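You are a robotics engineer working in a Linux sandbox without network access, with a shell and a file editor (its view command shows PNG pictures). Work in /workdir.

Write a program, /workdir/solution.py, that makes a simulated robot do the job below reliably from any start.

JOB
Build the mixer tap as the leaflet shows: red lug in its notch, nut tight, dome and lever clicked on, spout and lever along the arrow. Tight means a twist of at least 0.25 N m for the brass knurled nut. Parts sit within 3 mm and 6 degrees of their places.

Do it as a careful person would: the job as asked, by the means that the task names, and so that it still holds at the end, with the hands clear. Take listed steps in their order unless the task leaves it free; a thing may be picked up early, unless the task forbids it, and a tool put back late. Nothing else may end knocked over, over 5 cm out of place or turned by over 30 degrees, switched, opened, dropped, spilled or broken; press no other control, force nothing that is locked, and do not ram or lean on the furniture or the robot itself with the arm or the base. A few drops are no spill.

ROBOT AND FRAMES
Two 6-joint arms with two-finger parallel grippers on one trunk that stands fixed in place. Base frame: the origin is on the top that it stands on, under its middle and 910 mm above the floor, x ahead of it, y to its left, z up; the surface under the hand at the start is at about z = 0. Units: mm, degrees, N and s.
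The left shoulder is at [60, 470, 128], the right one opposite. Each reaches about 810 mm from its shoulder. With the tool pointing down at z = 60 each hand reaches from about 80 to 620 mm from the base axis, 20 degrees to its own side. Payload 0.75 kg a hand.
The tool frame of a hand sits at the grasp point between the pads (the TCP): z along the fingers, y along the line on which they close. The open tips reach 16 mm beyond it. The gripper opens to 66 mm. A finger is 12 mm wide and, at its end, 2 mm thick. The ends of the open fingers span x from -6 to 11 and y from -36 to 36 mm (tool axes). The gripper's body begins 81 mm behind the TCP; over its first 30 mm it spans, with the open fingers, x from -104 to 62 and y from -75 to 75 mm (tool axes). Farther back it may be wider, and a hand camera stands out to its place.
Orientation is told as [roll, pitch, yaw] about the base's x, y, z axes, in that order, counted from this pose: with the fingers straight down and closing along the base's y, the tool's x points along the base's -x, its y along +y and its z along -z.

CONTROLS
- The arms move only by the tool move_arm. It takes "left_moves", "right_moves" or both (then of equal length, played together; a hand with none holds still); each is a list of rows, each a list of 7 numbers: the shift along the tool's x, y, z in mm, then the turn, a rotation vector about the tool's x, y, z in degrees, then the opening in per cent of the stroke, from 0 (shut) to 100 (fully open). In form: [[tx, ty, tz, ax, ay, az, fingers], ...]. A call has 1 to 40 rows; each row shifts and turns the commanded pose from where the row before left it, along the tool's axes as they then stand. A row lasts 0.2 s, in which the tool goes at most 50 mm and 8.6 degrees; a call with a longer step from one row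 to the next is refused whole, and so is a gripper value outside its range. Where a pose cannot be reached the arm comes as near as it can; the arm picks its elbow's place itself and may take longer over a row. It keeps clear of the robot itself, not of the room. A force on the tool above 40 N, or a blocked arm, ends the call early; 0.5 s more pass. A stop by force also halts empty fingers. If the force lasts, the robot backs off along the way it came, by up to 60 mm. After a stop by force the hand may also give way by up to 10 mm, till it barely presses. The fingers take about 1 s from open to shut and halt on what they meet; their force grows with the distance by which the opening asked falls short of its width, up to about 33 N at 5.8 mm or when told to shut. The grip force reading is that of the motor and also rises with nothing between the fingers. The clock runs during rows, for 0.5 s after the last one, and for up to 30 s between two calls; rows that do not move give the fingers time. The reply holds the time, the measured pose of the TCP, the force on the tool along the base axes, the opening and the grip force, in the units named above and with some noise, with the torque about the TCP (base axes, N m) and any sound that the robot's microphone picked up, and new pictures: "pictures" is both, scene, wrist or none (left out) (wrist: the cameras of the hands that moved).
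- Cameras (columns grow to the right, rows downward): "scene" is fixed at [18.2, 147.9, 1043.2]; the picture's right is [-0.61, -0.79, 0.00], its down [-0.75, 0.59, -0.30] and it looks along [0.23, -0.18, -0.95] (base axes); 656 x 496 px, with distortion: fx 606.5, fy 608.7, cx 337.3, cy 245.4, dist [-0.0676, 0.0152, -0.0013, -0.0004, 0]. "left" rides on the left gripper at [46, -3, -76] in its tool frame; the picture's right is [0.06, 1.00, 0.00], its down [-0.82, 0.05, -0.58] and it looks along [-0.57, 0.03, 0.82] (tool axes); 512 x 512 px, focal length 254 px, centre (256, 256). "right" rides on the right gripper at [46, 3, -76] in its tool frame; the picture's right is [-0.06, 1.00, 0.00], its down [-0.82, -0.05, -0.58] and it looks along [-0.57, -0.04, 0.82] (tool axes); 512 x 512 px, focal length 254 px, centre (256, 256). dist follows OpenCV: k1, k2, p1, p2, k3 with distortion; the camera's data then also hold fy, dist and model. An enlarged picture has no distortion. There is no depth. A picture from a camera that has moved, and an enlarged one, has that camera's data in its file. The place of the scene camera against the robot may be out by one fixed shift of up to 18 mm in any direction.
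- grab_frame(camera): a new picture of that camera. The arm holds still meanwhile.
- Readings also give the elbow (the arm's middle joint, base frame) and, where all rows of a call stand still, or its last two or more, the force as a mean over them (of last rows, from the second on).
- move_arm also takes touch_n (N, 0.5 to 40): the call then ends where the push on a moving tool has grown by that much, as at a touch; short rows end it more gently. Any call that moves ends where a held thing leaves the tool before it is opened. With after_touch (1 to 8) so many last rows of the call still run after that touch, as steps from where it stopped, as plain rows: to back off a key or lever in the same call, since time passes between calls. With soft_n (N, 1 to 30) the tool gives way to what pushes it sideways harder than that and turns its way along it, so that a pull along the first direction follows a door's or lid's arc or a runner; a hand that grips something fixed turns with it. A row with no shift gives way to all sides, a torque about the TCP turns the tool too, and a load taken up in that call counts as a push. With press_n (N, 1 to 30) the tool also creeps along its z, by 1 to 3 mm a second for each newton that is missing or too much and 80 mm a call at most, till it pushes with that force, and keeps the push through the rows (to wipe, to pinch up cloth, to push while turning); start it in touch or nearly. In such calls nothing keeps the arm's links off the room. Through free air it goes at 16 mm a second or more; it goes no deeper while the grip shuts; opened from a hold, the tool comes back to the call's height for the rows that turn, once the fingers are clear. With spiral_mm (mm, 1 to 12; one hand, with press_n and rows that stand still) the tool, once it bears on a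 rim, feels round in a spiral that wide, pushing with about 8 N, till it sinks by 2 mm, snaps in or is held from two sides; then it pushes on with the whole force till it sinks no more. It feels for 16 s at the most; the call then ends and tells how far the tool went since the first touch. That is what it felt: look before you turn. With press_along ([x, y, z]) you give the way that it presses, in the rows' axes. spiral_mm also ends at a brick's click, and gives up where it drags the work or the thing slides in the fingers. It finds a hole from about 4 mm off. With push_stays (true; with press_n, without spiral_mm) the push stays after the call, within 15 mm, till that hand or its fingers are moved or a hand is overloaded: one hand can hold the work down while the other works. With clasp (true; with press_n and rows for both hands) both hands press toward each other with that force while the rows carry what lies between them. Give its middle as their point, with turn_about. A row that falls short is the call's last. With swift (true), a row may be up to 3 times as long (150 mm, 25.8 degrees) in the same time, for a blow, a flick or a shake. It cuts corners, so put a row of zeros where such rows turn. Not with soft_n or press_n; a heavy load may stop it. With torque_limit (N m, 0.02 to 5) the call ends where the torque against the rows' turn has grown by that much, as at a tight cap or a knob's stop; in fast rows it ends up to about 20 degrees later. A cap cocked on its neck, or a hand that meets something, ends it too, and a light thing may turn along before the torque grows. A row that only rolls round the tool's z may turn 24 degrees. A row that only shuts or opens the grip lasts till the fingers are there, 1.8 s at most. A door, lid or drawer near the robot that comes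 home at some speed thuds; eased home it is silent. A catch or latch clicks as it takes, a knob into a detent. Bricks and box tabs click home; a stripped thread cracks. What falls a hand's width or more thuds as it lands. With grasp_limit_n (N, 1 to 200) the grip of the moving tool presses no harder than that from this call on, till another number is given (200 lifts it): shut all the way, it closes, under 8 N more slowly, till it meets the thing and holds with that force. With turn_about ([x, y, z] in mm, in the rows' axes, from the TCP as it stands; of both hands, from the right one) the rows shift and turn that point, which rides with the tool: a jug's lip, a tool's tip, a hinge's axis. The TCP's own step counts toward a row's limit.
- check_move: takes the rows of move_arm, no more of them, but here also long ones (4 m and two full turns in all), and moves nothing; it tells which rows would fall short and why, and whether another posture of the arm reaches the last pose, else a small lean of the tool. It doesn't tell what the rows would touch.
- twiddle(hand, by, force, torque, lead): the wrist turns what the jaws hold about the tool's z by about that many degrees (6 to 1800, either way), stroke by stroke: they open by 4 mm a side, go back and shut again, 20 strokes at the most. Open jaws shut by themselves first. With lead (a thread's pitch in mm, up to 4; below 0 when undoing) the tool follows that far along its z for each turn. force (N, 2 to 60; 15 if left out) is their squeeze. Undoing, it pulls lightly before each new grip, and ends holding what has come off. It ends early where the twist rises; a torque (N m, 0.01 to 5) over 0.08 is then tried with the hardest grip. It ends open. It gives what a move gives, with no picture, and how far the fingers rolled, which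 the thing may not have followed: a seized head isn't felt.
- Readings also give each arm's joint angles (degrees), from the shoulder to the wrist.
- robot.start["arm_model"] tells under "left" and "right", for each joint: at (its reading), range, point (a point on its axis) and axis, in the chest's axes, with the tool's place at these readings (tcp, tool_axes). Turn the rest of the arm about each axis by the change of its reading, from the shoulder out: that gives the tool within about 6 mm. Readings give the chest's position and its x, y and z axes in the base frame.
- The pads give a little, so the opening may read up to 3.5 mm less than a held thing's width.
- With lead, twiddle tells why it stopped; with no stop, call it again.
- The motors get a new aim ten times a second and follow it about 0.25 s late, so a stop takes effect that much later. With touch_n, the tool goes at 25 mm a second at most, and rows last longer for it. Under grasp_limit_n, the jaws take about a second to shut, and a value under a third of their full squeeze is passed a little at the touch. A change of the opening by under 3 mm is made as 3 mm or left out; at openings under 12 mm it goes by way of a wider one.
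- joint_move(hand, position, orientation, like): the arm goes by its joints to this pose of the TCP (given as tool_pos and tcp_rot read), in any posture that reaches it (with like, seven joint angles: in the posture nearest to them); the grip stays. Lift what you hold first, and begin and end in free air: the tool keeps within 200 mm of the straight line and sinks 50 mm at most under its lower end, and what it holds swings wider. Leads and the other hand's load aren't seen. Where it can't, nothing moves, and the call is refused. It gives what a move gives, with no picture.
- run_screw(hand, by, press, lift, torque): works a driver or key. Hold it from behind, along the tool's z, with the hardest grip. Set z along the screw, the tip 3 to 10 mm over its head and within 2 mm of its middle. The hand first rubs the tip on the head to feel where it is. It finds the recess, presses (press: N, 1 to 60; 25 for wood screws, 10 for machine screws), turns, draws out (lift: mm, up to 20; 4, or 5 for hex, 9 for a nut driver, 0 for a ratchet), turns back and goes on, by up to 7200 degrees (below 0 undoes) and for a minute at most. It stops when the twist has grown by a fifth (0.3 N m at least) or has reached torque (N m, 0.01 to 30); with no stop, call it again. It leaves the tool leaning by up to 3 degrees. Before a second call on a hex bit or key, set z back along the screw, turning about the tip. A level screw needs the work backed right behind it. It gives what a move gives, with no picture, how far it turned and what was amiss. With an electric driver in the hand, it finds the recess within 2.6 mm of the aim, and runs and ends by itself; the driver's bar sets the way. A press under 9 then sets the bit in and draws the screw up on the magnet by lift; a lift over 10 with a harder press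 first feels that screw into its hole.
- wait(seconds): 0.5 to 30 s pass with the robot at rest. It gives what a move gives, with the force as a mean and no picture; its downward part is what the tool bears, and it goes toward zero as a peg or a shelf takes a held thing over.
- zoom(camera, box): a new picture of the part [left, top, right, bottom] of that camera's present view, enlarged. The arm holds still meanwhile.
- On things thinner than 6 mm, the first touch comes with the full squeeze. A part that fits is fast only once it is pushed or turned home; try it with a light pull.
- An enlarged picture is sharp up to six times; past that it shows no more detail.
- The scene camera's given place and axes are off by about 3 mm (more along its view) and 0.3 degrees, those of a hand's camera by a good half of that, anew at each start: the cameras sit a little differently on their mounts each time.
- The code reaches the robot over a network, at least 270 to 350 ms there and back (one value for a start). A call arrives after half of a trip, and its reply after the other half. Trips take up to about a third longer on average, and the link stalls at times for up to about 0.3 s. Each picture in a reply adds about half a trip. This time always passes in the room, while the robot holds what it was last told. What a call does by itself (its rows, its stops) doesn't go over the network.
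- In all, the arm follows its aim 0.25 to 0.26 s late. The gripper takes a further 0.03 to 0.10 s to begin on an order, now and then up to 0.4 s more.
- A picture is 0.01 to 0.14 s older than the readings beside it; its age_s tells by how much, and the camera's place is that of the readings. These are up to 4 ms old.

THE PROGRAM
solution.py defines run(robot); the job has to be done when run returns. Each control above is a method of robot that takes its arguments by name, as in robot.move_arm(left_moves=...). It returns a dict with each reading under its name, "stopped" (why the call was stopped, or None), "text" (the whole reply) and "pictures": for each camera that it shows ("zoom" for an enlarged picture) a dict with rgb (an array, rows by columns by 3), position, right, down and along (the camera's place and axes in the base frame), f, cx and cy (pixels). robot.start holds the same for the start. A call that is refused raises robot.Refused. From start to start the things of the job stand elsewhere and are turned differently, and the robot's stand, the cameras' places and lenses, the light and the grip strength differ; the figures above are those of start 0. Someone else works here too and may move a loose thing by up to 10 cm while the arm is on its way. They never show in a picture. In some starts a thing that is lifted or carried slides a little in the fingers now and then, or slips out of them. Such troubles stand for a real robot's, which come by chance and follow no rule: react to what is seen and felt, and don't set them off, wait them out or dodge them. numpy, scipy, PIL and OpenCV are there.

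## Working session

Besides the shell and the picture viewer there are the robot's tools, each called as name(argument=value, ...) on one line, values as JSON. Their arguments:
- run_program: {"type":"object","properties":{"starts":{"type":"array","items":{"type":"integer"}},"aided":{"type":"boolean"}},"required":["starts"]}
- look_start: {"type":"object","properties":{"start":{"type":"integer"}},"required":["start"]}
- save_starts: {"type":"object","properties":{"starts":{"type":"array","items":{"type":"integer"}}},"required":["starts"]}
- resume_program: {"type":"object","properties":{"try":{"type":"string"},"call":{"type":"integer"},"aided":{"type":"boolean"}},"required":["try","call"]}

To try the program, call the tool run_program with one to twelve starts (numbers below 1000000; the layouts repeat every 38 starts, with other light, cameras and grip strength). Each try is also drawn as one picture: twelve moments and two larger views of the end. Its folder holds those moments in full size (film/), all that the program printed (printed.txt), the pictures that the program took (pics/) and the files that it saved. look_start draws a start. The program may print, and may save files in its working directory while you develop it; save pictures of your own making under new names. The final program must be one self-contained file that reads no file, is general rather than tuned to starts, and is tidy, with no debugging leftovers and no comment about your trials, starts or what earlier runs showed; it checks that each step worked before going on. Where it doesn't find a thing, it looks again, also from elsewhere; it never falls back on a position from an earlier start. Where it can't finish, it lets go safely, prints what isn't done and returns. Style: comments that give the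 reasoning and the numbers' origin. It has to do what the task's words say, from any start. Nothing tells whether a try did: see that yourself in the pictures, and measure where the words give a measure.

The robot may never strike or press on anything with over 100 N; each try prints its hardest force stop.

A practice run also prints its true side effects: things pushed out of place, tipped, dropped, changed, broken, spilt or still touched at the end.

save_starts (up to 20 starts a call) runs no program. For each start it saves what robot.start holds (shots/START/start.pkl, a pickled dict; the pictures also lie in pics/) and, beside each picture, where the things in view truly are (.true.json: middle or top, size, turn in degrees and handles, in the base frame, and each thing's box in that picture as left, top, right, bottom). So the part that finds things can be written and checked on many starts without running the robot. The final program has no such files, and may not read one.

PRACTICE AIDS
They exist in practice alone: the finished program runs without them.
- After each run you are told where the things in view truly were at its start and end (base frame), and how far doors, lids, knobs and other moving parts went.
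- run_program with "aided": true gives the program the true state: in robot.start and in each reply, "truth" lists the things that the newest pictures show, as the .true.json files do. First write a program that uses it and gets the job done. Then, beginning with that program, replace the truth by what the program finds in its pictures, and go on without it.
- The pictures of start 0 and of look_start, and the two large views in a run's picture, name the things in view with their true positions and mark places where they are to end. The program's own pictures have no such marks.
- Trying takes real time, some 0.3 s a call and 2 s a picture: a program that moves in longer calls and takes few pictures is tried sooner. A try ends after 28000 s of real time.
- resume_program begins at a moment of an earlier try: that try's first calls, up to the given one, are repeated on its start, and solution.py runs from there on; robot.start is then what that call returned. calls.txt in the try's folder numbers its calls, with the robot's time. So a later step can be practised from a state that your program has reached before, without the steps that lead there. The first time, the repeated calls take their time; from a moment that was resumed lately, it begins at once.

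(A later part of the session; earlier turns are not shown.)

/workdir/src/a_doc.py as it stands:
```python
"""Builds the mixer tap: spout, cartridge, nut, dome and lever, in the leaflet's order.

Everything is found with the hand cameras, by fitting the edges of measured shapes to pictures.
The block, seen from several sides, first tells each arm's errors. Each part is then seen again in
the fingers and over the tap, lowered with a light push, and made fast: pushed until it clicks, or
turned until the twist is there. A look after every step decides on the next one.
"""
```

```bash
cd /workdir; sed -n 760,1180p /tmp/final.py
```

```text
    "lever": [Lathe([(22.5, 0, .7), (22.5, 20.9, 1), (19.5, 24, .6)], outline=.4),
              Box((0, -9, -2.6), (76.4, 9, 2.6), at=BLADE),
              dot(8, 5, 24, 2.35), dot(8, -5, 24, 2.35)],
    # The leaflet with its printed grid. It may be found a column off, so the room that is kept
    # for it, with that under its fold, is 110 mm wider on either side.
    "leaflet": [Box((0, -210, 0), (3, 210, 300), at=SHEET)]
    + [Wire(carry(SHEET, [(0, y, 8), (0, y, 272)])) for y in range(-200, 201, 100)]
    + [Wire(carry(SHEET, [(0, -200, z), (0, 200, z)])) for z in (8, 140, 272)],
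    "leaflet's room": [Box((-5, -320, 0), (3, 320, 300), at=SHEET), Box((45, -320, 0), (190, 320, 90))],
    "post": [Box((-20, -20, 0), (20, 20, 68))],  # of the spout's rest
}
SKINS = {name: skin_of(shapes) for name, shapes in SHAPES.items()}
BLOCK_TOP = 66.0


# ---------------------------------------------------------------------------------------------
# Calibration
# ---------------------------------------------------------------------------------------------
def doubt(mm, degrees, about=np.eye(4)):
    """Covariance of a shape's shift and turn, from deviations in and about the axes of a frame
    that is given in the shape's own."""
    both = np.zeros((6, 6))
    both[:3, :3] = both[3:, 3:] = about[:3, :3]
    both[:3, 3:] = np.radians(np.cross(about[:3, 3], about[:3, :3].T).T)
    return both @ np.diag(np.r_[np.ones(3) * mm, np.ones(3) * degrees] ** 2) @ both.T


def seat_camera(hand, views):
    """The camera sits some millimetres off its nominal place; the open fingers tell where. Their
    edges show against some backgrounds only, so it takes many pictures."""
    bare = [copy.copy(view) for view in views]
    for view in bare:
        view.pose, view.free = hand.nominal, np.ones_like(view.free)
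    fit = fit_shape(finger_edges(STROKE), bare, np.eye(4), doubt((2.5, 1.8, 2.5), 0.12), reach=8, guesses=300)
    hand.mount = inv(fit.pose) @ hand.nominal


def zero_joints(hands, sightings, block):
    """Find the joints' zero errors and the block's pose from sightings: pairs of a view and the
    block's fit in it. Gives that pose and each sighting's miss, in standard deviations."""
    # The errors are large at the wrist only; the block may tip by 3 degrees over the board's edge.
    spread = np.r_[[50, 50, 4, 2.5, 2.5, 20], np.tile([0.7, 0.5, 0.5, 3, 3, 3], 2)]
    seen = [(view, inv(view.pose) @ fit.pose,
             np.linalg.inv(np.linalg.cholesky(fit.cov + doubt((0.4, 0.4, 0.5), (0.25, 0.25, 0.15)))))
            for view, fit in sightings]

    def misses(p):
        back, zeros = inv(block @ twist(p[:6])), dict(zip(hands, p[6:].reshape(2, 6)))
        return np.concatenate([p / spread] + [
            whiten @ untwist(back @ view.hand.links.tool(view.q + zeros[view.hand]) @ view.hand.mount @ pose)
            for view, pose, whiten in seen])

    p = least_squares(misses, np.zeros(len(spread)), loss="soft_l1", f_scale=2.0).x
    for hand, zero in zip(hands, p[6:].reshape(2, 6)):
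        hand.zero = zero
    return block @ twist(p[:6]), np.sqrt((misses(p)[len(p):].reshape(-1, 6) ** 2).mean(1))


def aimed(hand, target, distance, azimuth, slant, row=120):
    """Tool pose from which the camera sees the target in this row of its picture. The line of
    sight is slant degrees off straight down; the fingers lie toward the azimuth."""
    sight = turn(Z, azimuth) @ turn(Y, -slant)
    camera = sight @ turn(Y, -np.degrees(np.arctan((256 - row) / 254))) @ frame_zx((0, 0, 0), -Z, Y)
    camera[:3, 3] = target + distance * sight[:3, 2]
    return camera @ inv(hand.mount)


# ---------------------------------------------------------------------------------------------
# Keeping clear: the hand and arm as balls, the room as solids
# ---------------------------------------------------------------------------------------------
# Rows of x, y, z, radius in the tool's axes; a finger's y counts from its pad.
FINGER = np.array([(x, y, z, r) for xs, y, z, r in (
    ((-1, 4, 8), 1.5, 14.5, 1.5), ((-3, 3, 8), 3, 7, 3), ((-3, 7), 5, -3, 5), ((-6, 7), 8, -16, 8),
    ((-10, 7), 14, -33, 12), ((-14, 6), 20, -55, 16)) for x in xs])
GRIPPER = np.array([(x, y, -99, 20) for x in (-25, 8, 42) for y in (-57, -20, 20, 57)]
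                   + [(46, 0, -80, 16), (-55, 0, -103, 22), (-84, 0, -105, 26), (-90, 0, -130, 26)]
                   + [(0, 0, z, 45) for z in (-135, -170, -200)])
# The trunk with its foot, and the arms' bases, as wide as the robot itself keeps its arms off them.
FIXTURES = [Lathe([(54, 0, 0), (54, 55, 0)]), Lathe([(25, 0, 0), (25, 900, 0)])] + [
    Lathe([(radius, 0, 0), (radius, top, 0)], at=shift(60, y))
    for y in (470, -470) for radius, top in ((110, 70), (75, 170))]
BOARD_TOP = 9.0


def hand_balls(tool, gap):
    finger = FINGER + [0, gap / 2, 0, 0]
    balls = np.vstack([finger, finger * [1, -1, 1, 1], GRIPPER])
    balls[:, :3] = carry(tool, balls[:, :3])
    return balls


def arm_balls(hand, q, gap):
    elbow, wrist, tool = hand.links.joints(q)
    return np.vstack([hand_balls(tool, gap), np.column_stack([np.linspace(elbow, wrist, 6), np.full(6, 42)])])


def load_balls(name, pose):
    return np.column_stack([carry(pose, SKINS[name]), np.zeros(len(SKINS[name]))])


class Room:
    """Where things are, as far as is known, and how freely an arm moves among them."""

    def __init__(self, hands):
        self.hands = hands
        self.poses = {}

    def solids(self, but=()):
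        return FIXTURES + [shape for name, pose in self.poses.items() if name not in but
                           for shape in placed(SHAPES[name], pose) if not isinstance(shape, Wire)]

    def gauge(self, hand, skip=(), floor=BOARD_TOP, at_tap=False):
        """A function that gives the clearance of each ball from all but the skipped things, and
        with at_tap, but for what stands on the tap's axis. Only one arm works at a time; the other
        one is parked."""
        other = self.hands[hand is self.hands[0]]
        beside = arm_balls(other, other.park, STROKE)[2 * len(FINGER) - 2:]
        shapes = self.solids([*skip, hand.load])
        if at_tap:
            shapes = [shape for shape in shapes if np.linalg.norm(
                carry(inv(self.poses["block"]), skin_of([shape]))[:, :2], axis=1).max() > 40]
        solids = [(shape, inv(shape.at)) for shape in shapes]

        def clearance(balls):
            points = balls[..., :3]
            apart = (cdist(points.reshape(-1, 3), beside[:, :3]) - beside[:, 3]).min(1) - 15
            return np.min([points[..., 2] - floor, apart.reshape(points.shape[:-1])] + [
                shape.distance(carry(back, points)) for shape, back in solids], 0) - balls[..., 3]

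        return clearance

    def route(self, hand, goal):
        """Joint angles of a way to the posture. Where the even swing is not clear by 25 mm (less
        near its ends, if they are tighter), it leads over postures with the arm raised."""
        clearance = self.gauge(hand)

        def free(path):
            balls = [arm_balls(hand, q, max(hand.gap, hand.opening)) for q in path]
            if hand.load:
                balls = [np.vstack([own, load_balls(hand.load, hand.links.tool(q) @ hand.hold)])
                         for own, q in zip(balls, path)]
            room = clearance(np.array(balls))
            return (room - np.minimum(np.minimum(room[0], room[-1]) - 2, 25)).min()

        def raised(q, by):
            return np.clip(q + [0, -by, 0, 0, by * np.cos(np.radians(q[3])) / 2, 0],
                           hand.links.limits[0] + 5, hand.links.limits[1] - 5)

        best = -np.inf, None
        for first, last in sorted(itertools.product((0, 6, 14, 25, 40), repeat=2), key=sum):
            stops = [hand.joints, raised(hand.joints, first), raised(goal, last), goal]
            path = stops[:1]
            for stop in stops[1:]:
                if np.abs(stop - path[-1]).max() > 0.01:
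                    path += swing(hand.links, path[-1], stop)
            best = max(best, (free(path), path[1:]), key=lambda found: found[0])
            if best[0] >= 0:
                break
        return best[1] if best[0] > -14 else None


def strain(links, q):
    """Cost of a posture: endless near a joint's limit, near full stretch, or with the wrist so
    straight that its two rolls line up."""
    if q is None:
        return np.inf
    spare = np.array([links.margin(q) - 3, q[2] - links.crank - 14, q[4] - 18])
    if spare.min() < 0:
        return np.inf
    return np.maximum(1 - spare / [15, 22, 20], 0) ** 2 @ [2, 4, 2] + (q[3] / 90) ** 2 + (q[5] / 200) ** 2


# ---------------------------------------------------------------------------------------------
# Choosing a grasp
# ---------------------------------------------------------------------------------------------
TIPS = np.array([3.4, 0, 16])  # the middle of the fingertips, in the tool's axes
PADS = np.array([1.5, 0, 6])  # and that of the pads
# Width between the pads, and the height of their middle on the part: so high that the fingertips
# stay clear of the spout's tube, the body's rim and the dome; and where it is only moved about.
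GRIPS = {"spout": (54.4, 54, 54), "cartridge": (35.2, 40, 28), "nut": (48.7, 15, 14),
         "dome": (55.2, 32, 24), "lever": (45, 14, 7)}
# The pads let a part swing about the line on which they close from about 0.15 N m on. The spout
# (3 N) is therefore held in line with its tube, or by the tube at its centre of gravity.
BALANCE = 60.0  # mm along the tube

Grasp = namedtuple("Grasp", "cost tool width opening")  # tool: its pose in the part's axes
Way = namedtuple("Way", "cost poses")  # poses of a part, from hovering to set down


def across(height, azimuth, lean):
    """Tool across a part's axis, leaning about the line on which the fingers close. With a lean
    below 0 the fingers point toward the azimuth, away from the camera."""
    return shift(z=height) @ turn(Z, azimuth) @ turn(Y, lean) @ DOWN @ shift(*-PADS)


def serves(name, height, azimuth, lean):
    """Whether the hand keeps off the spout's tube, and off the lever's blade, which it would turn."""
    if name == "lever":
        balls = hand_balls(across(height, azimuth, lean), GRIPS[name][0])
        return (clear_of(SHAPES[name][1:2], balls[:, :3]) - balls[:, 3]).min() > 3
    return name != "spout" or azimuth % 180 == 90 and abs(lean) < 40


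def azimuths(name, pose):
    """Of a round part that lies at this pose, some grasps close exactly level."""
    level = 45 < tilt(pose) < 135 and name not in ("spout", "lever")
    return bearing(pose[2, :2]) * level + np.arange(0, 360, 15)


def grasps(name, pose=np.eye(4)):
    """The grasps across a part's axis that serve on the tap, the most upright ones first."""
    width, height, _ = GRIPS[name]
    return [Grasp((lean / 22) ** 2, across(height, azimuth, lean), width, min(STROKE, width + 22))
            for lean in (0, -8, 10, -16, 20, -25, 32, -35, 45, -45, 55, -55, 65, -65, 78, -78, 90, -90)
            for azimuth in azimuths(name, pose) if serves(name, height, azimuth, lean)]


def loose_grasps(name, pose):
    """The grasps with which a part is only moved about: from any side, and for tight corners also
    with a narrow opening, or by two flat faces."""
    width, _, height = GRIPS[name]
    found = [Grasp(cost, across(height, azimuth, lean), width, opening)
             for lean in range(-165, 181, 15) for azimuth in azimuths(name, pose) if serves(name, height, azimuth, lean)
             for cost, opening in ((0, min(STROKE, width + 22)), (4, width + 9))]
    # The cost, the middle between the faces, the pads' distance from there, and the width.
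    faces = {"nut": [(3, shift(z=14), 20, 28)], "dome": [(3, shift(z=27), 22, 54.5)],
             "lever": [(0, BLADE @ shift(out), 2, 5.2) for out in (28, 45)]}.get(name, [])
    for (cost, middle, off, wide), azimuth, side in itertools.product(faces, azimuths(name, pose), (Y, -Y)):
        if name != "lever" or abs(wrap(2 * azimuth)) >= 120:
            tool = middle @ turn(Z, azimuth) @ frame_zx((-off, 0, 0), X, side) @ shift(*-PADS)
            found.append(Grasp(cost, tool, wide, np.clip(wide + 11, 44, STROKE)))
    return found


def tube_grasps():
    """The spout from its side, where the pads' width takes the ring's push. The camera faces the
    ring, and sees it the better the more the fingers point toward it."""
    found = []
    for roll, lean in itertools.product((50, 60, 70, 80, 90, 105), (-30, -20, -10, 0, 12)):
        for side in (1, -1):
            tool = (TUBE @ shift(z=BALANCE) @ turn(Z, side * roll) @ frame_zx((0, 0, 0), X, Z)
                    @ turn(Y, lean) @ shift(*-PADS) @ shift(z=-2))
            found.append(Grasp(2 + ((lean + 25) / 20) ** 2 + ((roll - 70) / 25) ** 2, tool, 19.4, 34))
    return found


def tip_grasps(name):
    """No grip: the fingertips 4 mm over the part's top, on the middle of its rim."""
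    top, opening = {"spout": (54, 48), "dome": (54, 37), "lever": (24, 20)}[name]
    return [Grasp((lean / 14) ** 2, shift(z=top + 4) @ turn(Z, azimuth) @ turn(Y, lean) @ DOWN @ shift(*-TIPS),
                  opening, opening) for lean in (0, -8, 8, -16, 16, -25, 25, -35) for azimuth in range(0, 360, 15)]


class Reach:
    """Costs of tool poses for one hand, by posture and by how tight the room is there."""

    def __init__(self, room, hand, skip=(), floor=BOARD_TOP, at_tap=False, margin=0.0):
        self.hand, self.clearance, self.margin = hand, room.gauge(hand, skip, floor, at_tap), margin
        self.known = {}

    def cost(self, poses, gap=STROKE):
        """The highest cost among poses that follow one another; endless if a joint has to jump."""
        worst, last = 0.0, None
        for pose in poses:
            key = (gap, *np.round(pose[:3].ravel() + 1e-4, 2))
                self.known[key] = self._cost(pose, gap)
            cost, q = self.known[key]
            if cost == np.inf or last is not None and np.abs(q - last).max() > 50:
                return np.inf
            worst, last = max(worst, cost), q
        return worst

    def _cost(self, pose, gap):
        q = self.hand.links.solve(pose)
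        cost = strain(self.hand.links, q)
        if any(np.linalg.norm(untwist(inv(barred) @ pose) * [1, 1, 1, 2, 2, 1]) < 30 for barred in self.hand.barred):
            cost = np.inf
        if cost < np.inf:
            room = self.clearance(arm_balls(self.hand, q, gap)) - self.margin
            fingers, rest = room[:2 * len(FINGER)].min(), room[2 * len(FINGER):].min()
            cost += np.inf if fingers < 1 or rest < 4 else (
                3 * max(1 - fingers / 8, 0) ** 2 + 4 * max(1 - rest / 30, 0) ** 2)
        return cost, q


def floor_under(name, pose):
    """Height of the board or the top under the place where the part is taken, 2 mm generous."""
    points = carry(pose, skin_of(SHAPES[name][:1]) if name == "cartridge" else SKINS[name])
    place = carry(pose @ TUBE, BALANCE * Z) if name == "spout" else carry(pose, GRIPS[name][1] * Z)
    return np.clip(points[np.linalg.norm((points - place)[:, :2], axis=1) < 45, 2].min(), -12, BOARD_TOP) + 2


def slant_cost(tool):
    """A hand that slants far comes near the top with its body."""
    return (angle_between(tool[:3, 2], -Z) / 35) ** 2 if tool[2, 2] < -0.4 else np.inf


def choose_grasp(room, name, ways, aside):
    """The least cost, and the (hand, grasp, way) with which the part can be taken where it is
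    and brought along one of the ways: onto the tap, or aside."""
    pose, best = room.poses[name], (np.inf, None)
    floor = floor_under(name, pose)
    options = (loose_grasps if aside else grasps)(name, pose) + (tube_grasps() if name == "spout" else [])
    on_tap = np.hypot(*(inv(room.poses["block"]) @ pose)[:2, 3]) < 25
    for hand in room.hands:
        here, there = Reach(room, hand, [name], floor, on_tap), Reach(room, hand, [name], at_tap=not aside)
        for grasp in options:
            tool = pose @ grasp.tool
            cost = grasp.cost + (slant_cost(tool) if aside else 0)
            if cost < best[0] and tool[2, 2] < -0.4:
                cost += here.cost([tool @ shift(z=-45), tool, shift(z=30) @ tool], grasp.opening)
                for way in ways:
                    total = cost + way.cost
                    if aside and total < best[0]:
                        total += slant_cost(way.poses[-1] @ grasp.tool)
                    if total < best[0]:
                        total += there.cost((at @ grasp.tool for at in way.poses), grasp.opening if aside else STROKE)
                        best = min(best, (total, (hand, grasp, way)), key=lambda found: found[0])
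    return best


def choose_nudge(room, name):
    """The (hand, first pose, last pose) with which the shut fingertips best slide a part out of a
    corner where no grasp has room. They push 12 mm up: lower, a sagging hand would drag what
    bears the part; higher, the part would topple."""
    pose, solids = room.poses[name], room.solids([name])
    points, middle = carry(pose, SKINS[name]), carry(pose, GRIPS[name][2] * Z)
    floor = np.clip(points[:, 2].min(), BOARD_TOP, BLOCK_TOP)
    reaches = [Reach(room, hand, [name], floor - 4) for hand in room.hands]
    steep = sorted((grasp for grasp in loose_grasps(name, pose) if grasp.cost < 4),
                   key=lambda grasp: slant_cost(pose @ grasp.tool))[:24:2]

    def gap(way):  # 15 mm up, where the block counts that stands on feet, but not a top that bears the part
        return clear_of(solids, points + way + 15 * Z).min()

    slides = []
    for angle, far in itertools.product(range(0, 360, 10), (50, 90, 130, 180)):
        way = far * heading(angle)
        # The top is only known to be there in front of the trunk.
        if (middle + way)[0] > 80 and min(gap(way * k) for k in np.linspace(0, 1, 10)) > min(gap(0 * way), 4) - 2:
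            overhead = clear_of(solids, middle + way + np.outer((50, 100, 150), Z)).min()
            taking = min(reach.cost([frame(way) @ pose @ grasp.tool], grasp.opening) for reach in reaches for grasp in steep)
            slides.append((far / 50 + max(130 - overhead, 0) / 12 + 2 * min(taking, 12), angle, way))
    best = np.inf, None
    for along in reaches:
        beside = Reach(room, along.hand, floor=floor)
        for wish, angle, way in sorted(slides, key=lambda slide: slide[0]):
            behind = middle - np.outer(range(0, 200, 3), heading(angle))
            tips = np.r_[behind[np.argmax(clear_of(placed(SHAPES[name], pose), behind) > 16), :2], floor + 12]
            for lean, sway, azimuth in itertools.product((0, -20, 20, -40, 40), (0, -20, 20), range(0, 360, 45)):
                first = frame(tips) @ turn(Z, angle + azimuth) @ turn(Y, lean) @ turn(X, sway) @ DOWN @ shift(*-TIPS)
                cost = wish + slant_cost(first)
                if cost < best[0]:
                    cost += beside.cost([first @ shift(z=-45), first], 0)
                if cost < best[0]:
                    cost += along.cost((frame(k * way) @ first for k in np.linspace(0, 1, 13)), 0)
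                    best = min(best, (cost, (along.hand, first, frame(way) @ first)), key=lambda found: found[0])
    if best[1] is None:
        raise Trouble(f"neither hand can take the {name}")
    return best[1]


def choose_stroke(room, name, options, low, degrees):
    """The (hand, grasp, arc) with which a part on the tap is best taken, brought down to the pose
    low and turned there toward so many degrees. A unit of cost weighs as 12 degrees."""
    best = -np.inf, None
    for hand in room.hands:
        reach = Reach(room, hand, [name], at_tap=True)
        for grasp in options:
            tool = room.poses[name] @ grasp.tool
            cost = reach.cost([tool @ shift(z=-45), tool, low @ grasp.tool], grasp.opening)
            arc = 0.0
            while cost < np.inf:
                if abs(arc) >= min(abs(degrees), 15):
                    merit = abs(arc) + 60 * (arc == degrees) - 12 * (grasp.cost + cost)
                    best = max(best, (merit, (hand, grasp, arc)), key=lambda found: found[0])
                if arc == degrees:
                    break
                before, arc = arc, arc + np.clip(degrees - arc, -15, 15)
                arc = degrees if abs(arc - degrees) < 1e-6 else arc
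                cost = max(cost, reach.cost((low @ turn(Z, a) @ grasp.tool for a in (before, arc)), grasp.opening))
    if best[1] is None:
        raise Trouble(f"neither hand can reach the {name} on the tap")
    return best[1]


# ---------------------------------------------------------------------------------------------
# Searching the top: all pictures are laid onto level planes, where a thing's edges coincide
# at their true height while shadows and things at other heights blur
# ---------------------------------------------------------------------------------------------
CELL, LEVEL = 2.5, 6.0
UPRIGHT, OVER, SIDE, FLANK = np.eye(4), turn(X, 180), turn(X, 90), turn(X, -90)
# How each thing may lie, and the steps in which its heading is tried (some 4 mm at its far end).
STANCES = {
    "block": [(UPRIGHT, 3)], "leaflet": [(UPRIGHT, 2)], "post": [(UPRIGHT, 10)],
    "spout": [(UPRIGHT, 4), (SIDE @ turn(Z, -4), 4), (FLANK @ turn(Z, 4), 4)],
    "cartridge": [(UPRIGHT, 360), (SIDE, 12)],
    "nut": [(UPRIGHT, 360), (OVER, 360), (SIDE, 15)],
    "dome": [(UPRIGHT, 360), (OVER, 360), (SIDE, 12)],
    "lever": [(UPRIGHT, 8), (OVER @ turn(Y, 7), 8), (SIDE @ turn(Z, -8), 8), (FLANK @ turn(Z, 8), 8)],
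}


def middle_of(name, pose):
    return carry(pose, (SKINS[name].min(0) + SKINS[name].max(0)) / 2)


def resting(name, stance, floor):
    """The thing in this stance on a level floor, its middle over the origin."""
    x, y, _ = middle_of(name, stance)
    return shift(-x, -y, floor - carry(stance, SKINS[name])[:, 2].min()) @ stance


class Ground:
    """The edges of many views over a patch of the top, between two corners."""

    def __init__(self, views, low, high):
        self.views, self.low = views, np.array(low, float)
        axes = [np.arange(a, b, CELL) for a, b in zip(low, high)]
        self.cells = np.stack(np.meshgrid(*axes, [0.0], indexing="ij"), -1)[:, :, 0]
```

```bash
cd /workdir; sed -n 1180,1600p /tmp/final.py
```

```text
        self.cells = np.stack(np.meshgrid(*axes, [0.0], indexing="ij"), -1)[:, :, 0]
        self.logs = [cv2.GaussianBlur(np.log(view.rgb.astype(np.float32) + 25), (0, 0), 0.7)
                     for view in views]
        self.levels = {}

    def level(self, k):
        """Evidence of an edge (per cent) in each of 8 directions, at the k-th height. Directions are
        averaged as doubled angles, in which those that disagree cancel. Steep views count most."""
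        if k not in self.levels:
            points = self.cells + k * LEVEL * Z
            total, cover = 0, 0.3
            for view, image in zip(self.views, self.logs):
                pixels = view.project(points)
                weight = cv2.erode(view.shows(pixels).astype(np.uint8), np.ones((5, 5))) * np.maximum(
                    unit(view.pose[:3, 3] - points)[..., 2], 0).astype(np.float32) ** 4
                flat = sample(image, pixels)
                gx, gy = (cv2.Sobel(flat, -1, j, 1 - j, scale=0.25) for j in (0, 1))
                xx, yy, xy = (cv2.transform(g, np.full((1, 3), 1 / 3)) for g in (gx * gx, gy * gy, gx * gy))
                total = total + weight * (xx - yy + 2j * xy) / (xx + yy + 0.12 ** 2)
                cover = cover + weight
            self.levels[k] = [np.pad(np.round(100 * np.real(total / cover * np.exp(-1j * np.pi * d / 4))), 110)
                              .astype(np.int8) for d in range(8)]
        return self.levels[k]

    def match(self, name, pose, headings):
        """For each cell the best score of the thing's edges, as seen from above, and its heading.
        The edges are grouped by direction and by end, and the groups' roots are averaged: one
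        strong line is then worth little unless the rest shows as well."""
        points, tangents, weights, _ = seen_edges(placed(SHAPES[name], pose), 2000 * Z, 3.0)
        normals = bearing(tangents.T) + 90
        kinds = np.round(normals / 45) % 4 + 4 * (points[:, np.ptp(points[:, :2], axis=0).argmax()] > 0)
        groups = [np.cumsum(weights * (kinds == kind) * (np.abs(tangents[:, 2]) < 0.7)) for kind in range(8)]
        groups = [np.searchsorted(sums, (np.arange(12) + 0.5) * sums[-1] / 12) for sums in groups if sums[-1] > 3]
        rows, columns = self.cells.shape[:2]
        best, best_heading = np.full((2, rows, columns), -1, np.float32)
        for angle in headings:
            spots = np.round(carry(turn(Z, angle), points) / [CELL, CELL, LEVEL]).astype(int) + [110, 110, 0]
            directions = np.round((normals + angle) / 22.5).astype(int) % 8
            score = 0
            for group in groups:
                part = np.zeros((rows, columns), np.int16)
                for (i, j, k), d in zip(spots[group], directions[group]):
                    part += self.level(k)[d][i:i + rows, j:j + columns]
                score = score + np.sqrt(np.clip(part / np.float32(1200), 0, 0.5))
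            best_heading[score > best] = angle
            best = np.maximum(best, score)
        return (best / len(groups)) ** 2, best_heading

    def peaks(self, name, floors, solids, count):
        """Likely poses: the best few of each stance, floor and half turn that are clear of the
        solids. The half turns are kept apart because a long thing looks much alike either way."""
        for (stance, step), floor in itertools.product(STANCES[name], floors):
            pose = resting(name, stance, floor)
            clear = clear_of(solids, self.cells + middle_of(name, pose)) > 8
            for first in range(-90, 270, max(step, 180)):
                score, angles = self.match(name, pose, range(first, first + 180, step))
                score *= clear & (score >= cv2.dilate(score, np.ones((13, 13))))
                for at in zip(*np.unravel_index(np.argsort(-score, None)[:count], score.shape)):
                    if score[at] > 0.05:
                        yield frame(self.cells[at]) @ turn(Z, angles[at]) @ pose

    def candidates(self, name, floors, solids, count=3):
        """The likely poses, each fitted to the seven pictures that show it best; best fit first."""
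        fits = []
        for pose in self.peaks(name, floors, solids, count):
            middle = middle_of(name, pose)
            views = best_views(self.views, middle, 7)
            fit = fit_shape(SHAPES[name], views, pose, doubt(5, (12, 12, 8), inv(pose) @ frame(middle)),
                            reach=9, step=3, others=solids, slack=1.1)
            if clear_of(solids, carry(fit.pose, SKINS[name])).min() > -9:
                fits.append(fit)
        return sorted(fits, key=lambda fit: -fit.merit)


def best_views(views, point, count):
    """Those that show the point from nearest and steepest."""
    views = [view for view in views if view.shows(view.project(point))]
    return sorted(views, key=lambda view: ((view.pose[:3, 3] - point) ** 2).sum()
                  / max(view.pose[2, 3] - point[2], 1))[:count]


def tint(views, points, solids, channel):
    """For each row of points, how strongly red (channel 0) or blue (2) the visible ones look."""
    total, count = 0, 1.0
    for view in views:
        pixels = view.project(points)
        shown = view.shows(pixels) & ~hidden_by(solids, points.reshape(-1, 3), view.pose[:3, 3]).reshape(
            points.shape[:-1])
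        colour = np.log(sample(view.rgb, pixels) + 25.0)
        # Red over green, or blue over green, in the logarithm: wood has 0.2 and -0.3.
        total = total + (shown * np.clip((colour[..., channel] - colour[..., 1] - 0.3 + 0.1 * channel) / 0.3, 0, 1)).sum(-1)
        count = count + shown.sum(-1)
    return total / count


def lug_turned(views, pose, solids):
    """The cartridge's pose turned about its axis to where its lug and stripe look reddest, and
    how red that is."""
    marks = [(0, -21.2, 24.5), (0, -19.5, 28), (0, -18.2, 31), (0, -18.2, 36), (0, -16, 40.6), (0, -14, 40.6)]
    turns = [pose @ turn(Z, a) for a in range(0, 360, 3)]
    solids = solids + placed(SHAPES["cartridge"][:3], pose)
    red = tint(views, np.array([carry(turned, marks) for turned in turns]), solids, 0)
    red = sum(np.roll(red, k) for k in range(-2, 3)) / 5
    return turns[np.argmax(red)], red.max()


def recognise(name, views, poses, solids):
    """The best fit in close views, from these poses. Each is also tried overturned, tipped
    as over the board's edge, and toppled. The cartridge is first fitted by its round portions alone."""
    shapes = SHAPES[name][:2] if name == "cartridge" else SHAPES[name]
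    own = frame(middle_of(name, np.eye(4)))
    tips = [np.eye(4)] + [turn(heading(a), 22) for a in range(0, 360, 60) if name != "spout"]
    fits = []
    topples = [(poses[0], turn(heading(a), 90)) for a in range(0, 180, 30) if name not in ("spout", "lever")]
    for (pose, tip), flip in itertools.product([*itertools.product(poses, tips), *topples], (UPRIGHT, OVER)):
        middle = frame(middle_of(name, pose))
        start = middle @ tip @ inv(middle) @ pose @ own @ flip @ inv(own)
        fits.append(fit_shape(shapes, views, start, doubt(6, 9, own), reach=11, step=3,
                              others=solids, guesses=40, slack=0.4))
    # A survey may have a long part some way along its own tube or blade.
    for pose, along in itertools.product(poses, (-20, 0, 20) if name in ("spout", "lever") else ()):
        fits.append(fit_shape(shapes, views, pose @ shift(along), doubt(14, 9, own), reach=28, step=3,
                              others=solids, guesses=200, slack=0.4))
    # The cartridge's barrel fits either way up, but it cannot stand on its stem.
    best = max(fits, key=lambda fit: fit.merit * (name != "cartridge" or tilt(fit.pose) < 135))
    pose = best.pose
    if name == "cartridge":
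        pose, red = lug_turned(views, pose, solids)
        if red < 0.15:  # the lug lies underneath
            best.pose = pose @ turn(Z, bearing(-pose[2, :2]) + 90)
            return best
    fit = fit_shape(SHAPES[name], views, pose, doubt(2, 4, own), reach=3, others=solids, slack=0.4)
    fit.merit = max(fit.merit, best.merit)
    return fit


# ---------------------------------------------------------------------------------------------
# Getting about, and looking
# ---------------------------------------------------------------------------------------------
# Places on the left half of the top that a survey looks down on; each picture spans some
# 700 by 350 mm. The right hand takes their mirror images.
SURVEY = ((200, 390), (350, 300), (180, 190), (330, 90), (230, 0))
WIDER_SURVEY = ((250, 600), (450, 480), (450, 220), (270, 260), (60, 250), (380, 0), (120, 60))
FLOORS = (0, BOARD_TOP, BLOCK_TOP)  # what a part may fall onto
FOUND = 0.28  # right fits find 35 to 75 per cent of the edges, wrong ones under 25
# Two thirds of the merit that a part has in close views: chrome mirrors its surroundings, and a
# plain round thing fits other round things in part.
RECOGNISED = {"spout": 0.2, "cartridge": 0.32, "nut": 0.42, "dome": 0.4, "lever": 0.35}


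class Bench:
    """Moves the hands through the room, and keeps what is known of it up to date."""

    def __init__(self, robot):
        self.robot = robot
        self.hands = [Hand(robot, "left"), Hand(robot, "right")]
        self.room = Room(self.hands)
        self.poses = self.room.poses
        self.seated = {}  # the parts on the tap, and their poses in the block's axes
        self.troubles = 0  # after each one, close looks are taken from other sides

    def travel(self, hand, q):
        path = None if q is None else self.room.route(hand, q)
        if path is None:
            raise Trouble(f"the {hand.name} arm finds no clear way")
        if path:
            hand.follow(path)

    def parked(self, hand):
        return np.abs(hand.joints - hand.park).max() < 10

    def park(self, hand):
        if not self.parked(hand):
            self.travel(hand, hand.park)

    def go(self, hand, pose):
        self.park(self.hands[hand is self.hands[0]])
        self.travel(hand, None if pose is None else hand.links.solve(pose))

    def viewpoint(self, hand, points, distance, azimuth, slant, solids=(), taken=None):
        """Cost and pose of the best view near the wished one. The solids should not hide the
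        points, and the line of sight should be 35 degrees from that of a pose already taken."""
        reach = Reach(self.room, hand, margin=20)
        target = (points.min(0) + points.max(0)) / 2
        best = np.inf, None
        for wish, turned, slanted, farther in sorted(
                ((turned / 40) ** 2 + ((slanted - slant) / 15) ** 2 + farther / 40, turned, slanted, farther)
                for turned in range(-160, 181, 20) for slanted in range(0, 57, 8) for farther in (0, 50, 110)):
            if wish > min(best[0], 30):
                break
            pose = aimed(hand, target, distance + farther, azimuth + turned, slanted)
            cost = wish + reach.cost([pose])
            if cost < best[0]:
                eye = carry(pose, hand.mount[:3, 3])
                cost += 12 * hidden_by(solids, points, eye).mean()
                if taken is not None:
                    cost += max(35 - angle_between(eye - target, carry(taken, hand.mount[:3, 3]) - target), 0) / 2
                best = min(best, (cost, pose), key=lambda found: found[0])
        return best

    def survey(self, hand, places):
        """Pictures from high above these places."""
        views = []
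        for x, y in places:
            pose = self.viewpoint(hand, np.array([[x, y, 0.0]]), 390, -90 * hand.side, 0)[1]
            if pose is not None:
                self.go(hand, pose)
                views.append(hand.look())
        return views

    def close_views(self, points, distance, but, slant=24):
        """Two enlarged pictures of the points, from either side of the arm that sees them best.
        but names the things that the points belong to."""
        def wishes(hand):
            outward = bearing(points.mean(0) - hand.links.shoulder) + (0, 0, 35, -35, 70, -70)[self.troubles % 6]
            solids = self.room.solids(but)
            first = self.viewpoint(hand, points, distance, outward - 45, slant, solids)
            return first, self.viewpoint(hand, points, distance, outward + 45, slant, solids, first[1])

        # A hand that is at work already spares the swap of arms.
        hand, spots = min(((hand, wishes(hand)) for hand in self.hands), key=lambda option: sum(
            min(cost, 60) for cost, _ in option[1]) + 5 * self.parked(option[0]))
        views = []
        for _, pose in spots:
            if pose is not None:
                self.go(hand, pose)
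                views.append(hand.look(points, 14))
        return views

    # -- the block ------------------------------------------------------------------------------
    def set_block(self, pose):
        self.poses["block"] = pose
        self.poses.update({name: pose @ seat for name, seat in self.seated.items()})

    def tap(self, but=None):
        """The shapes of the block and of what is on it, in its axes."""
        return SHAPES["block"] + [shape for name, seat in self.seated.items() if name != but
                                  for shape in placed(SHAPES[name], seat)]

    def spot_block(self, views):
        """Finds the block in a survey. Each picture is fitted by itself, which allows for an
        arm whose errors are not yet known. Gives whether it is there."""
        best = FOUND, None
        for pose in Ground(views, (-20, -420), (560, 420)).peaks("block", [BLOCK_TOP - 36.5], FIXTURES, 3):
            fits = [fit_shape(self.tap(), [view], pose, doubt(8, 4, inv(pose) @ view.pose), reach=16,
                              step=4, guesses=60, slack=0.6) for view in best_views(views, pose[:3, 3], 3)]
            score = sum(fit.score * fit.seen for fit in fits) / (sum(fit.seen for fit in fits) + 300)
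            best = max(best, (score, pose), key=lambda found: found[0])
        if best[1] is not None:
            self.set_block(best[1])
        return best[1] is not None

    def find_block(self, hand):
        """Surveys until the block is found. Gives the pictures."""
        other = self.hands[hand is self.hands[0]]
        views = []
        for hand, places in itertools.product((hand, other), (SURVEY, WIDER_SURVEY)):
            fresh = self.survey(hand, [(x, y * hand.side) for x, y in places])
            views += fresh
            if self.spot_block(fresh):
                return views
        raise Trouble("the block is not to be seen")

    def sight_block(self, hand, earlier):
        """Pictures of the block from four sides, each with the block's fit in it."""
        block = self.poses["block"]
        target = carry(block, [(30, 0, 20)])
        outward = bearing(target[0] - hand.links.shoulder)
        views = []
        for aside, slant in ((-60, 24), (0, 28), (70, 24), (140, 0)):
            self.go(hand, self.viewpoint(hand, target, 290, outward + aside, slant)[1])
            views.append(hand.look())
        seat_camera(hand, [view for view in earlier + views if view.hand is hand])
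        sightings = []
        for view in views:
            view.pose = hand.links.tool(view.q + hand.zero) @ hand.mount
            cov = doubt(10, 4, inv(block) @ view.pose)
            fit = max((fit_shape(self.tap(), [view], start, cov, reach=reach, step=4, guesses=200)
                       for start, reach in ((block, 45), (block, 20), *((f.pose, 15) for _, f in sightings[-1:]))),
                      key=lambda fit: fit.score)
            fit = fit_shape(self.tap(), [view], fit.pose, cov, reach=3)
            if fit.score > 0.2:
                sightings.append((view, fit))
        return views, sightings

    def calibrate(self):
        """Finds the block, and by it each arm's errors. Gives all the pictures taken meanwhile."""
        views = [hand.view(self.robot.start["pictures"][hand.name]) for hand in self.hands]
        for hand in self.hands:
            self.park(hand)
        sightings = []
        for hand in self.hands:
            own = []
            for _ in range(3):
                views += self.find_block(hand)
                more, own = self.sight_block(hand, views)
                views += more
                if len(own) >= 3:
                    break
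            sightings += own
        block, misses = zero_joints(self.hands, sightings, self.poses["block"])
        block, misses = zero_joints(self.hands, [s for s, miss in zip(sightings, misses) if miss < 6], block)
        self.set_block(block)
        for view in views:
            view.pose = view.hand.links.tool(view.q + view.hand.zero) @ view.hand.mount
        return views

    # -- loose things ---------------------------------------------------------------------------
    def map_room(self, views):
        """Notes where all loose things are. The plainest come first, so that their edges are not
        taken for those of the others. What isn't found now is searched for when it is needed."""
        facing = [fit for fit in Ground(views, (300, -450), (800, 450)).candidates("leaflet", [5], FIXTURES, 5)
                  if fit.pose[0, 0] > 0]
        if facing:
            pose = max(facing, key=lambda fit: fit.score).pose
            self.poses["leaflet's room"] = shift(*pose[:2, 3]) @ turn(Z, yaw(pose))
        low, high = (0, -540), (580, 540)
        for name in ("spout", "nut", "dome", "cartridge", "lever"):
            self.confirm(name, views, low, high, (0, BOARD_TOP))
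        if "spout" in self.poses and tilt(self.poses["spout"]) < 15:
            self.poses["post"] = self.poses["spout"] @ shift(NOZZLE)  # it bears the nozzle
        else:
            posts = self.candidates("post", views, low, high, [BOARD_TOP], 8)
            if posts and posts[0].merit > 0.25:
                self.poses["post"] = posts[0].pose

    def candidates(self, name, views, low, high, floors, count=3):
        """Likely fits between two corners, with the leaflet and the parts already known masked."""
        known = [shape for other in (*GRIPS, "leaflet's room") if other != name and other in self.poses
                 for shape in placed(SHAPES[other], self.poses[other])]
        ground = Ground([view.without(known) for view in views], low, high)
        return ground.candidates(name, floors, self.room.solids([name, "post"]), count)

    def confirm(self, name, views, low, high, floors, strict=1.0):
        """Looks closely at the likeliest places between two corners until the part is recognised.
        Gives whether it was."""
        fits = self.candidates(name, views, low, high, floors)
        for _ in range(4):
            if not fits:
                break
            place = middle_of(name, fits[0].pose)
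            near = [np.linalg.norm(middle_of(name, fit.pose) - place) < 45 for fit in fits]
            if self.inspect(name, [fit.pose for fit in itertools.compress(fits, near)][:3], strict):
                return True
            fits = [fit for fit, done in zip(fits, near) if not done]
        return False

    def inspect(self, name, poses, strict=1.0):
        """Looks closely where the part may lie, and notes its pose if it does. Gives whether."""
        self.poses[name] = poses[0]
        points = np.vstack([carry(pose, SKINS[name]) for pose in poses])
        views = self.close_views(points, 280 if name == "spout" else 215, [name])
        fit = recognise(name, views, poses, self.room.solids([name, "post"]))
        self.poses[name] = fit.pose
        if fit.merit < strict * RECOGNISED[name] or not self.borne(name):
            del self.poses[name]
        return name in self.poses

    def borne(self, name):
        """Whether a part can rest where it seems to be, give or take a good 10 mm. The leaflet's drawings
        and the corners of the board fit a part at times, but in the air or inside the top."""
        points = carry(self.poses[name], SKINS[name])
        bearers = self.room.solids([name, "leaflet's room"])
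        return points[:, 2].min() > -12 and (points[:, 2].min() < BOARD_TOP + 14 or clear_of(bearers, points).min() < 12)

    def search_near(self, name, place):
        hand = min(self.hands, key=lambda hand: np.linalg.norm(place - hand.links.shoulder))
        views = self.survey(hand, [(place + 100 * heading(a))[:2] for a in range(0, 360, 72)])
        return self.confirm(name, views, place[:2] - 230, place[:2] + 230, FLOORS)

    def search_all(self, name):
        views = []
        for places, strict in ((SURVEY, 1.0), (WIDER_SURVEY, 0.75)):
            self.troubles += 1
            for hand in sorted(self.hands, key=self.parked):
                views += self.survey(hand, [(x, y * hand.side) for x, y in places])
            if self.confirm(name, views, (-80, -700), (640, 700), FLOORS, strict):
                return
        raise Lost(f"the {name} is nowhere to be seen")


# ---------------------------------------------------------------------------------------------
# The job
# ---------------------------------------------------------------------------------------------
# The leaflet's order, and the heights of each part's origin over the block's top: clear of all
# that is on the tap (the arm sags by 7 mm under the spout), meeting the rim that it has to pass, resting loosely, and home.
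Seat = namedtuple("Seat", "clear meets rests home")
SEATS = {"spout": Seat(100, 93, 11, 9), "cartridge": Seat(93, 93, 64.6, 64.6),
         "nut": Seat(130.6, 93, 85.9, 81.2), "dome": Seat(130.6, 109, 65.5, 63.5),
         "lever": Seat(130.6, 130.6, 121.5, 120)}
HEADED = ("spout", "cartridge", "lever")  # these end in line with the block; the others are round
PITCH = 1.5
TIGHT = 0.5  # N m: twice what is asked, as the reading carries up to 0.2 of the joints' friction
TAP_TOP = [(x, y, z) for x in (-40, 40) for y in (-40, 40) for z in (0, 110)]


class Job(Bench):
    """Builds the tap. Each step is chosen from what was last seen, so that a slip or a thing that
    has been moved only means looking again."""

    def __init__(self, robot):
        super().__init__(robot)
        self.fast = set()  # the parts that have clicked, and the nut once it is tight
        self.set_aside = set()  # the parts that have been moved to a better pose
        self.tries = 0  # steps spent on the present part
        self.last_seen = None  # where the part in hand was when it went missing
        self.by_tips = False  # whether a grip has just failed to click the part on
        self.attempt = None  # the hand and its pose with which the present step took its part

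    def on_axis(self, z, angle=0.0):
        return self.poses["block"] @ shift(z=z) @ turn(Z, angle)

    def held(self, hand):
        """The held part's pose in the block's axes."""
        return inv(self.poses["block"]) @ hand.pose @ hand.hold

    def press(self, hand, newtons, rows, **options):
        hand.press(-self.poses["block"][:3, 2], newtons, rows, **options)
        self.check_grip(hand)

    # -- looking --------------------------------------------------------------------------------
```

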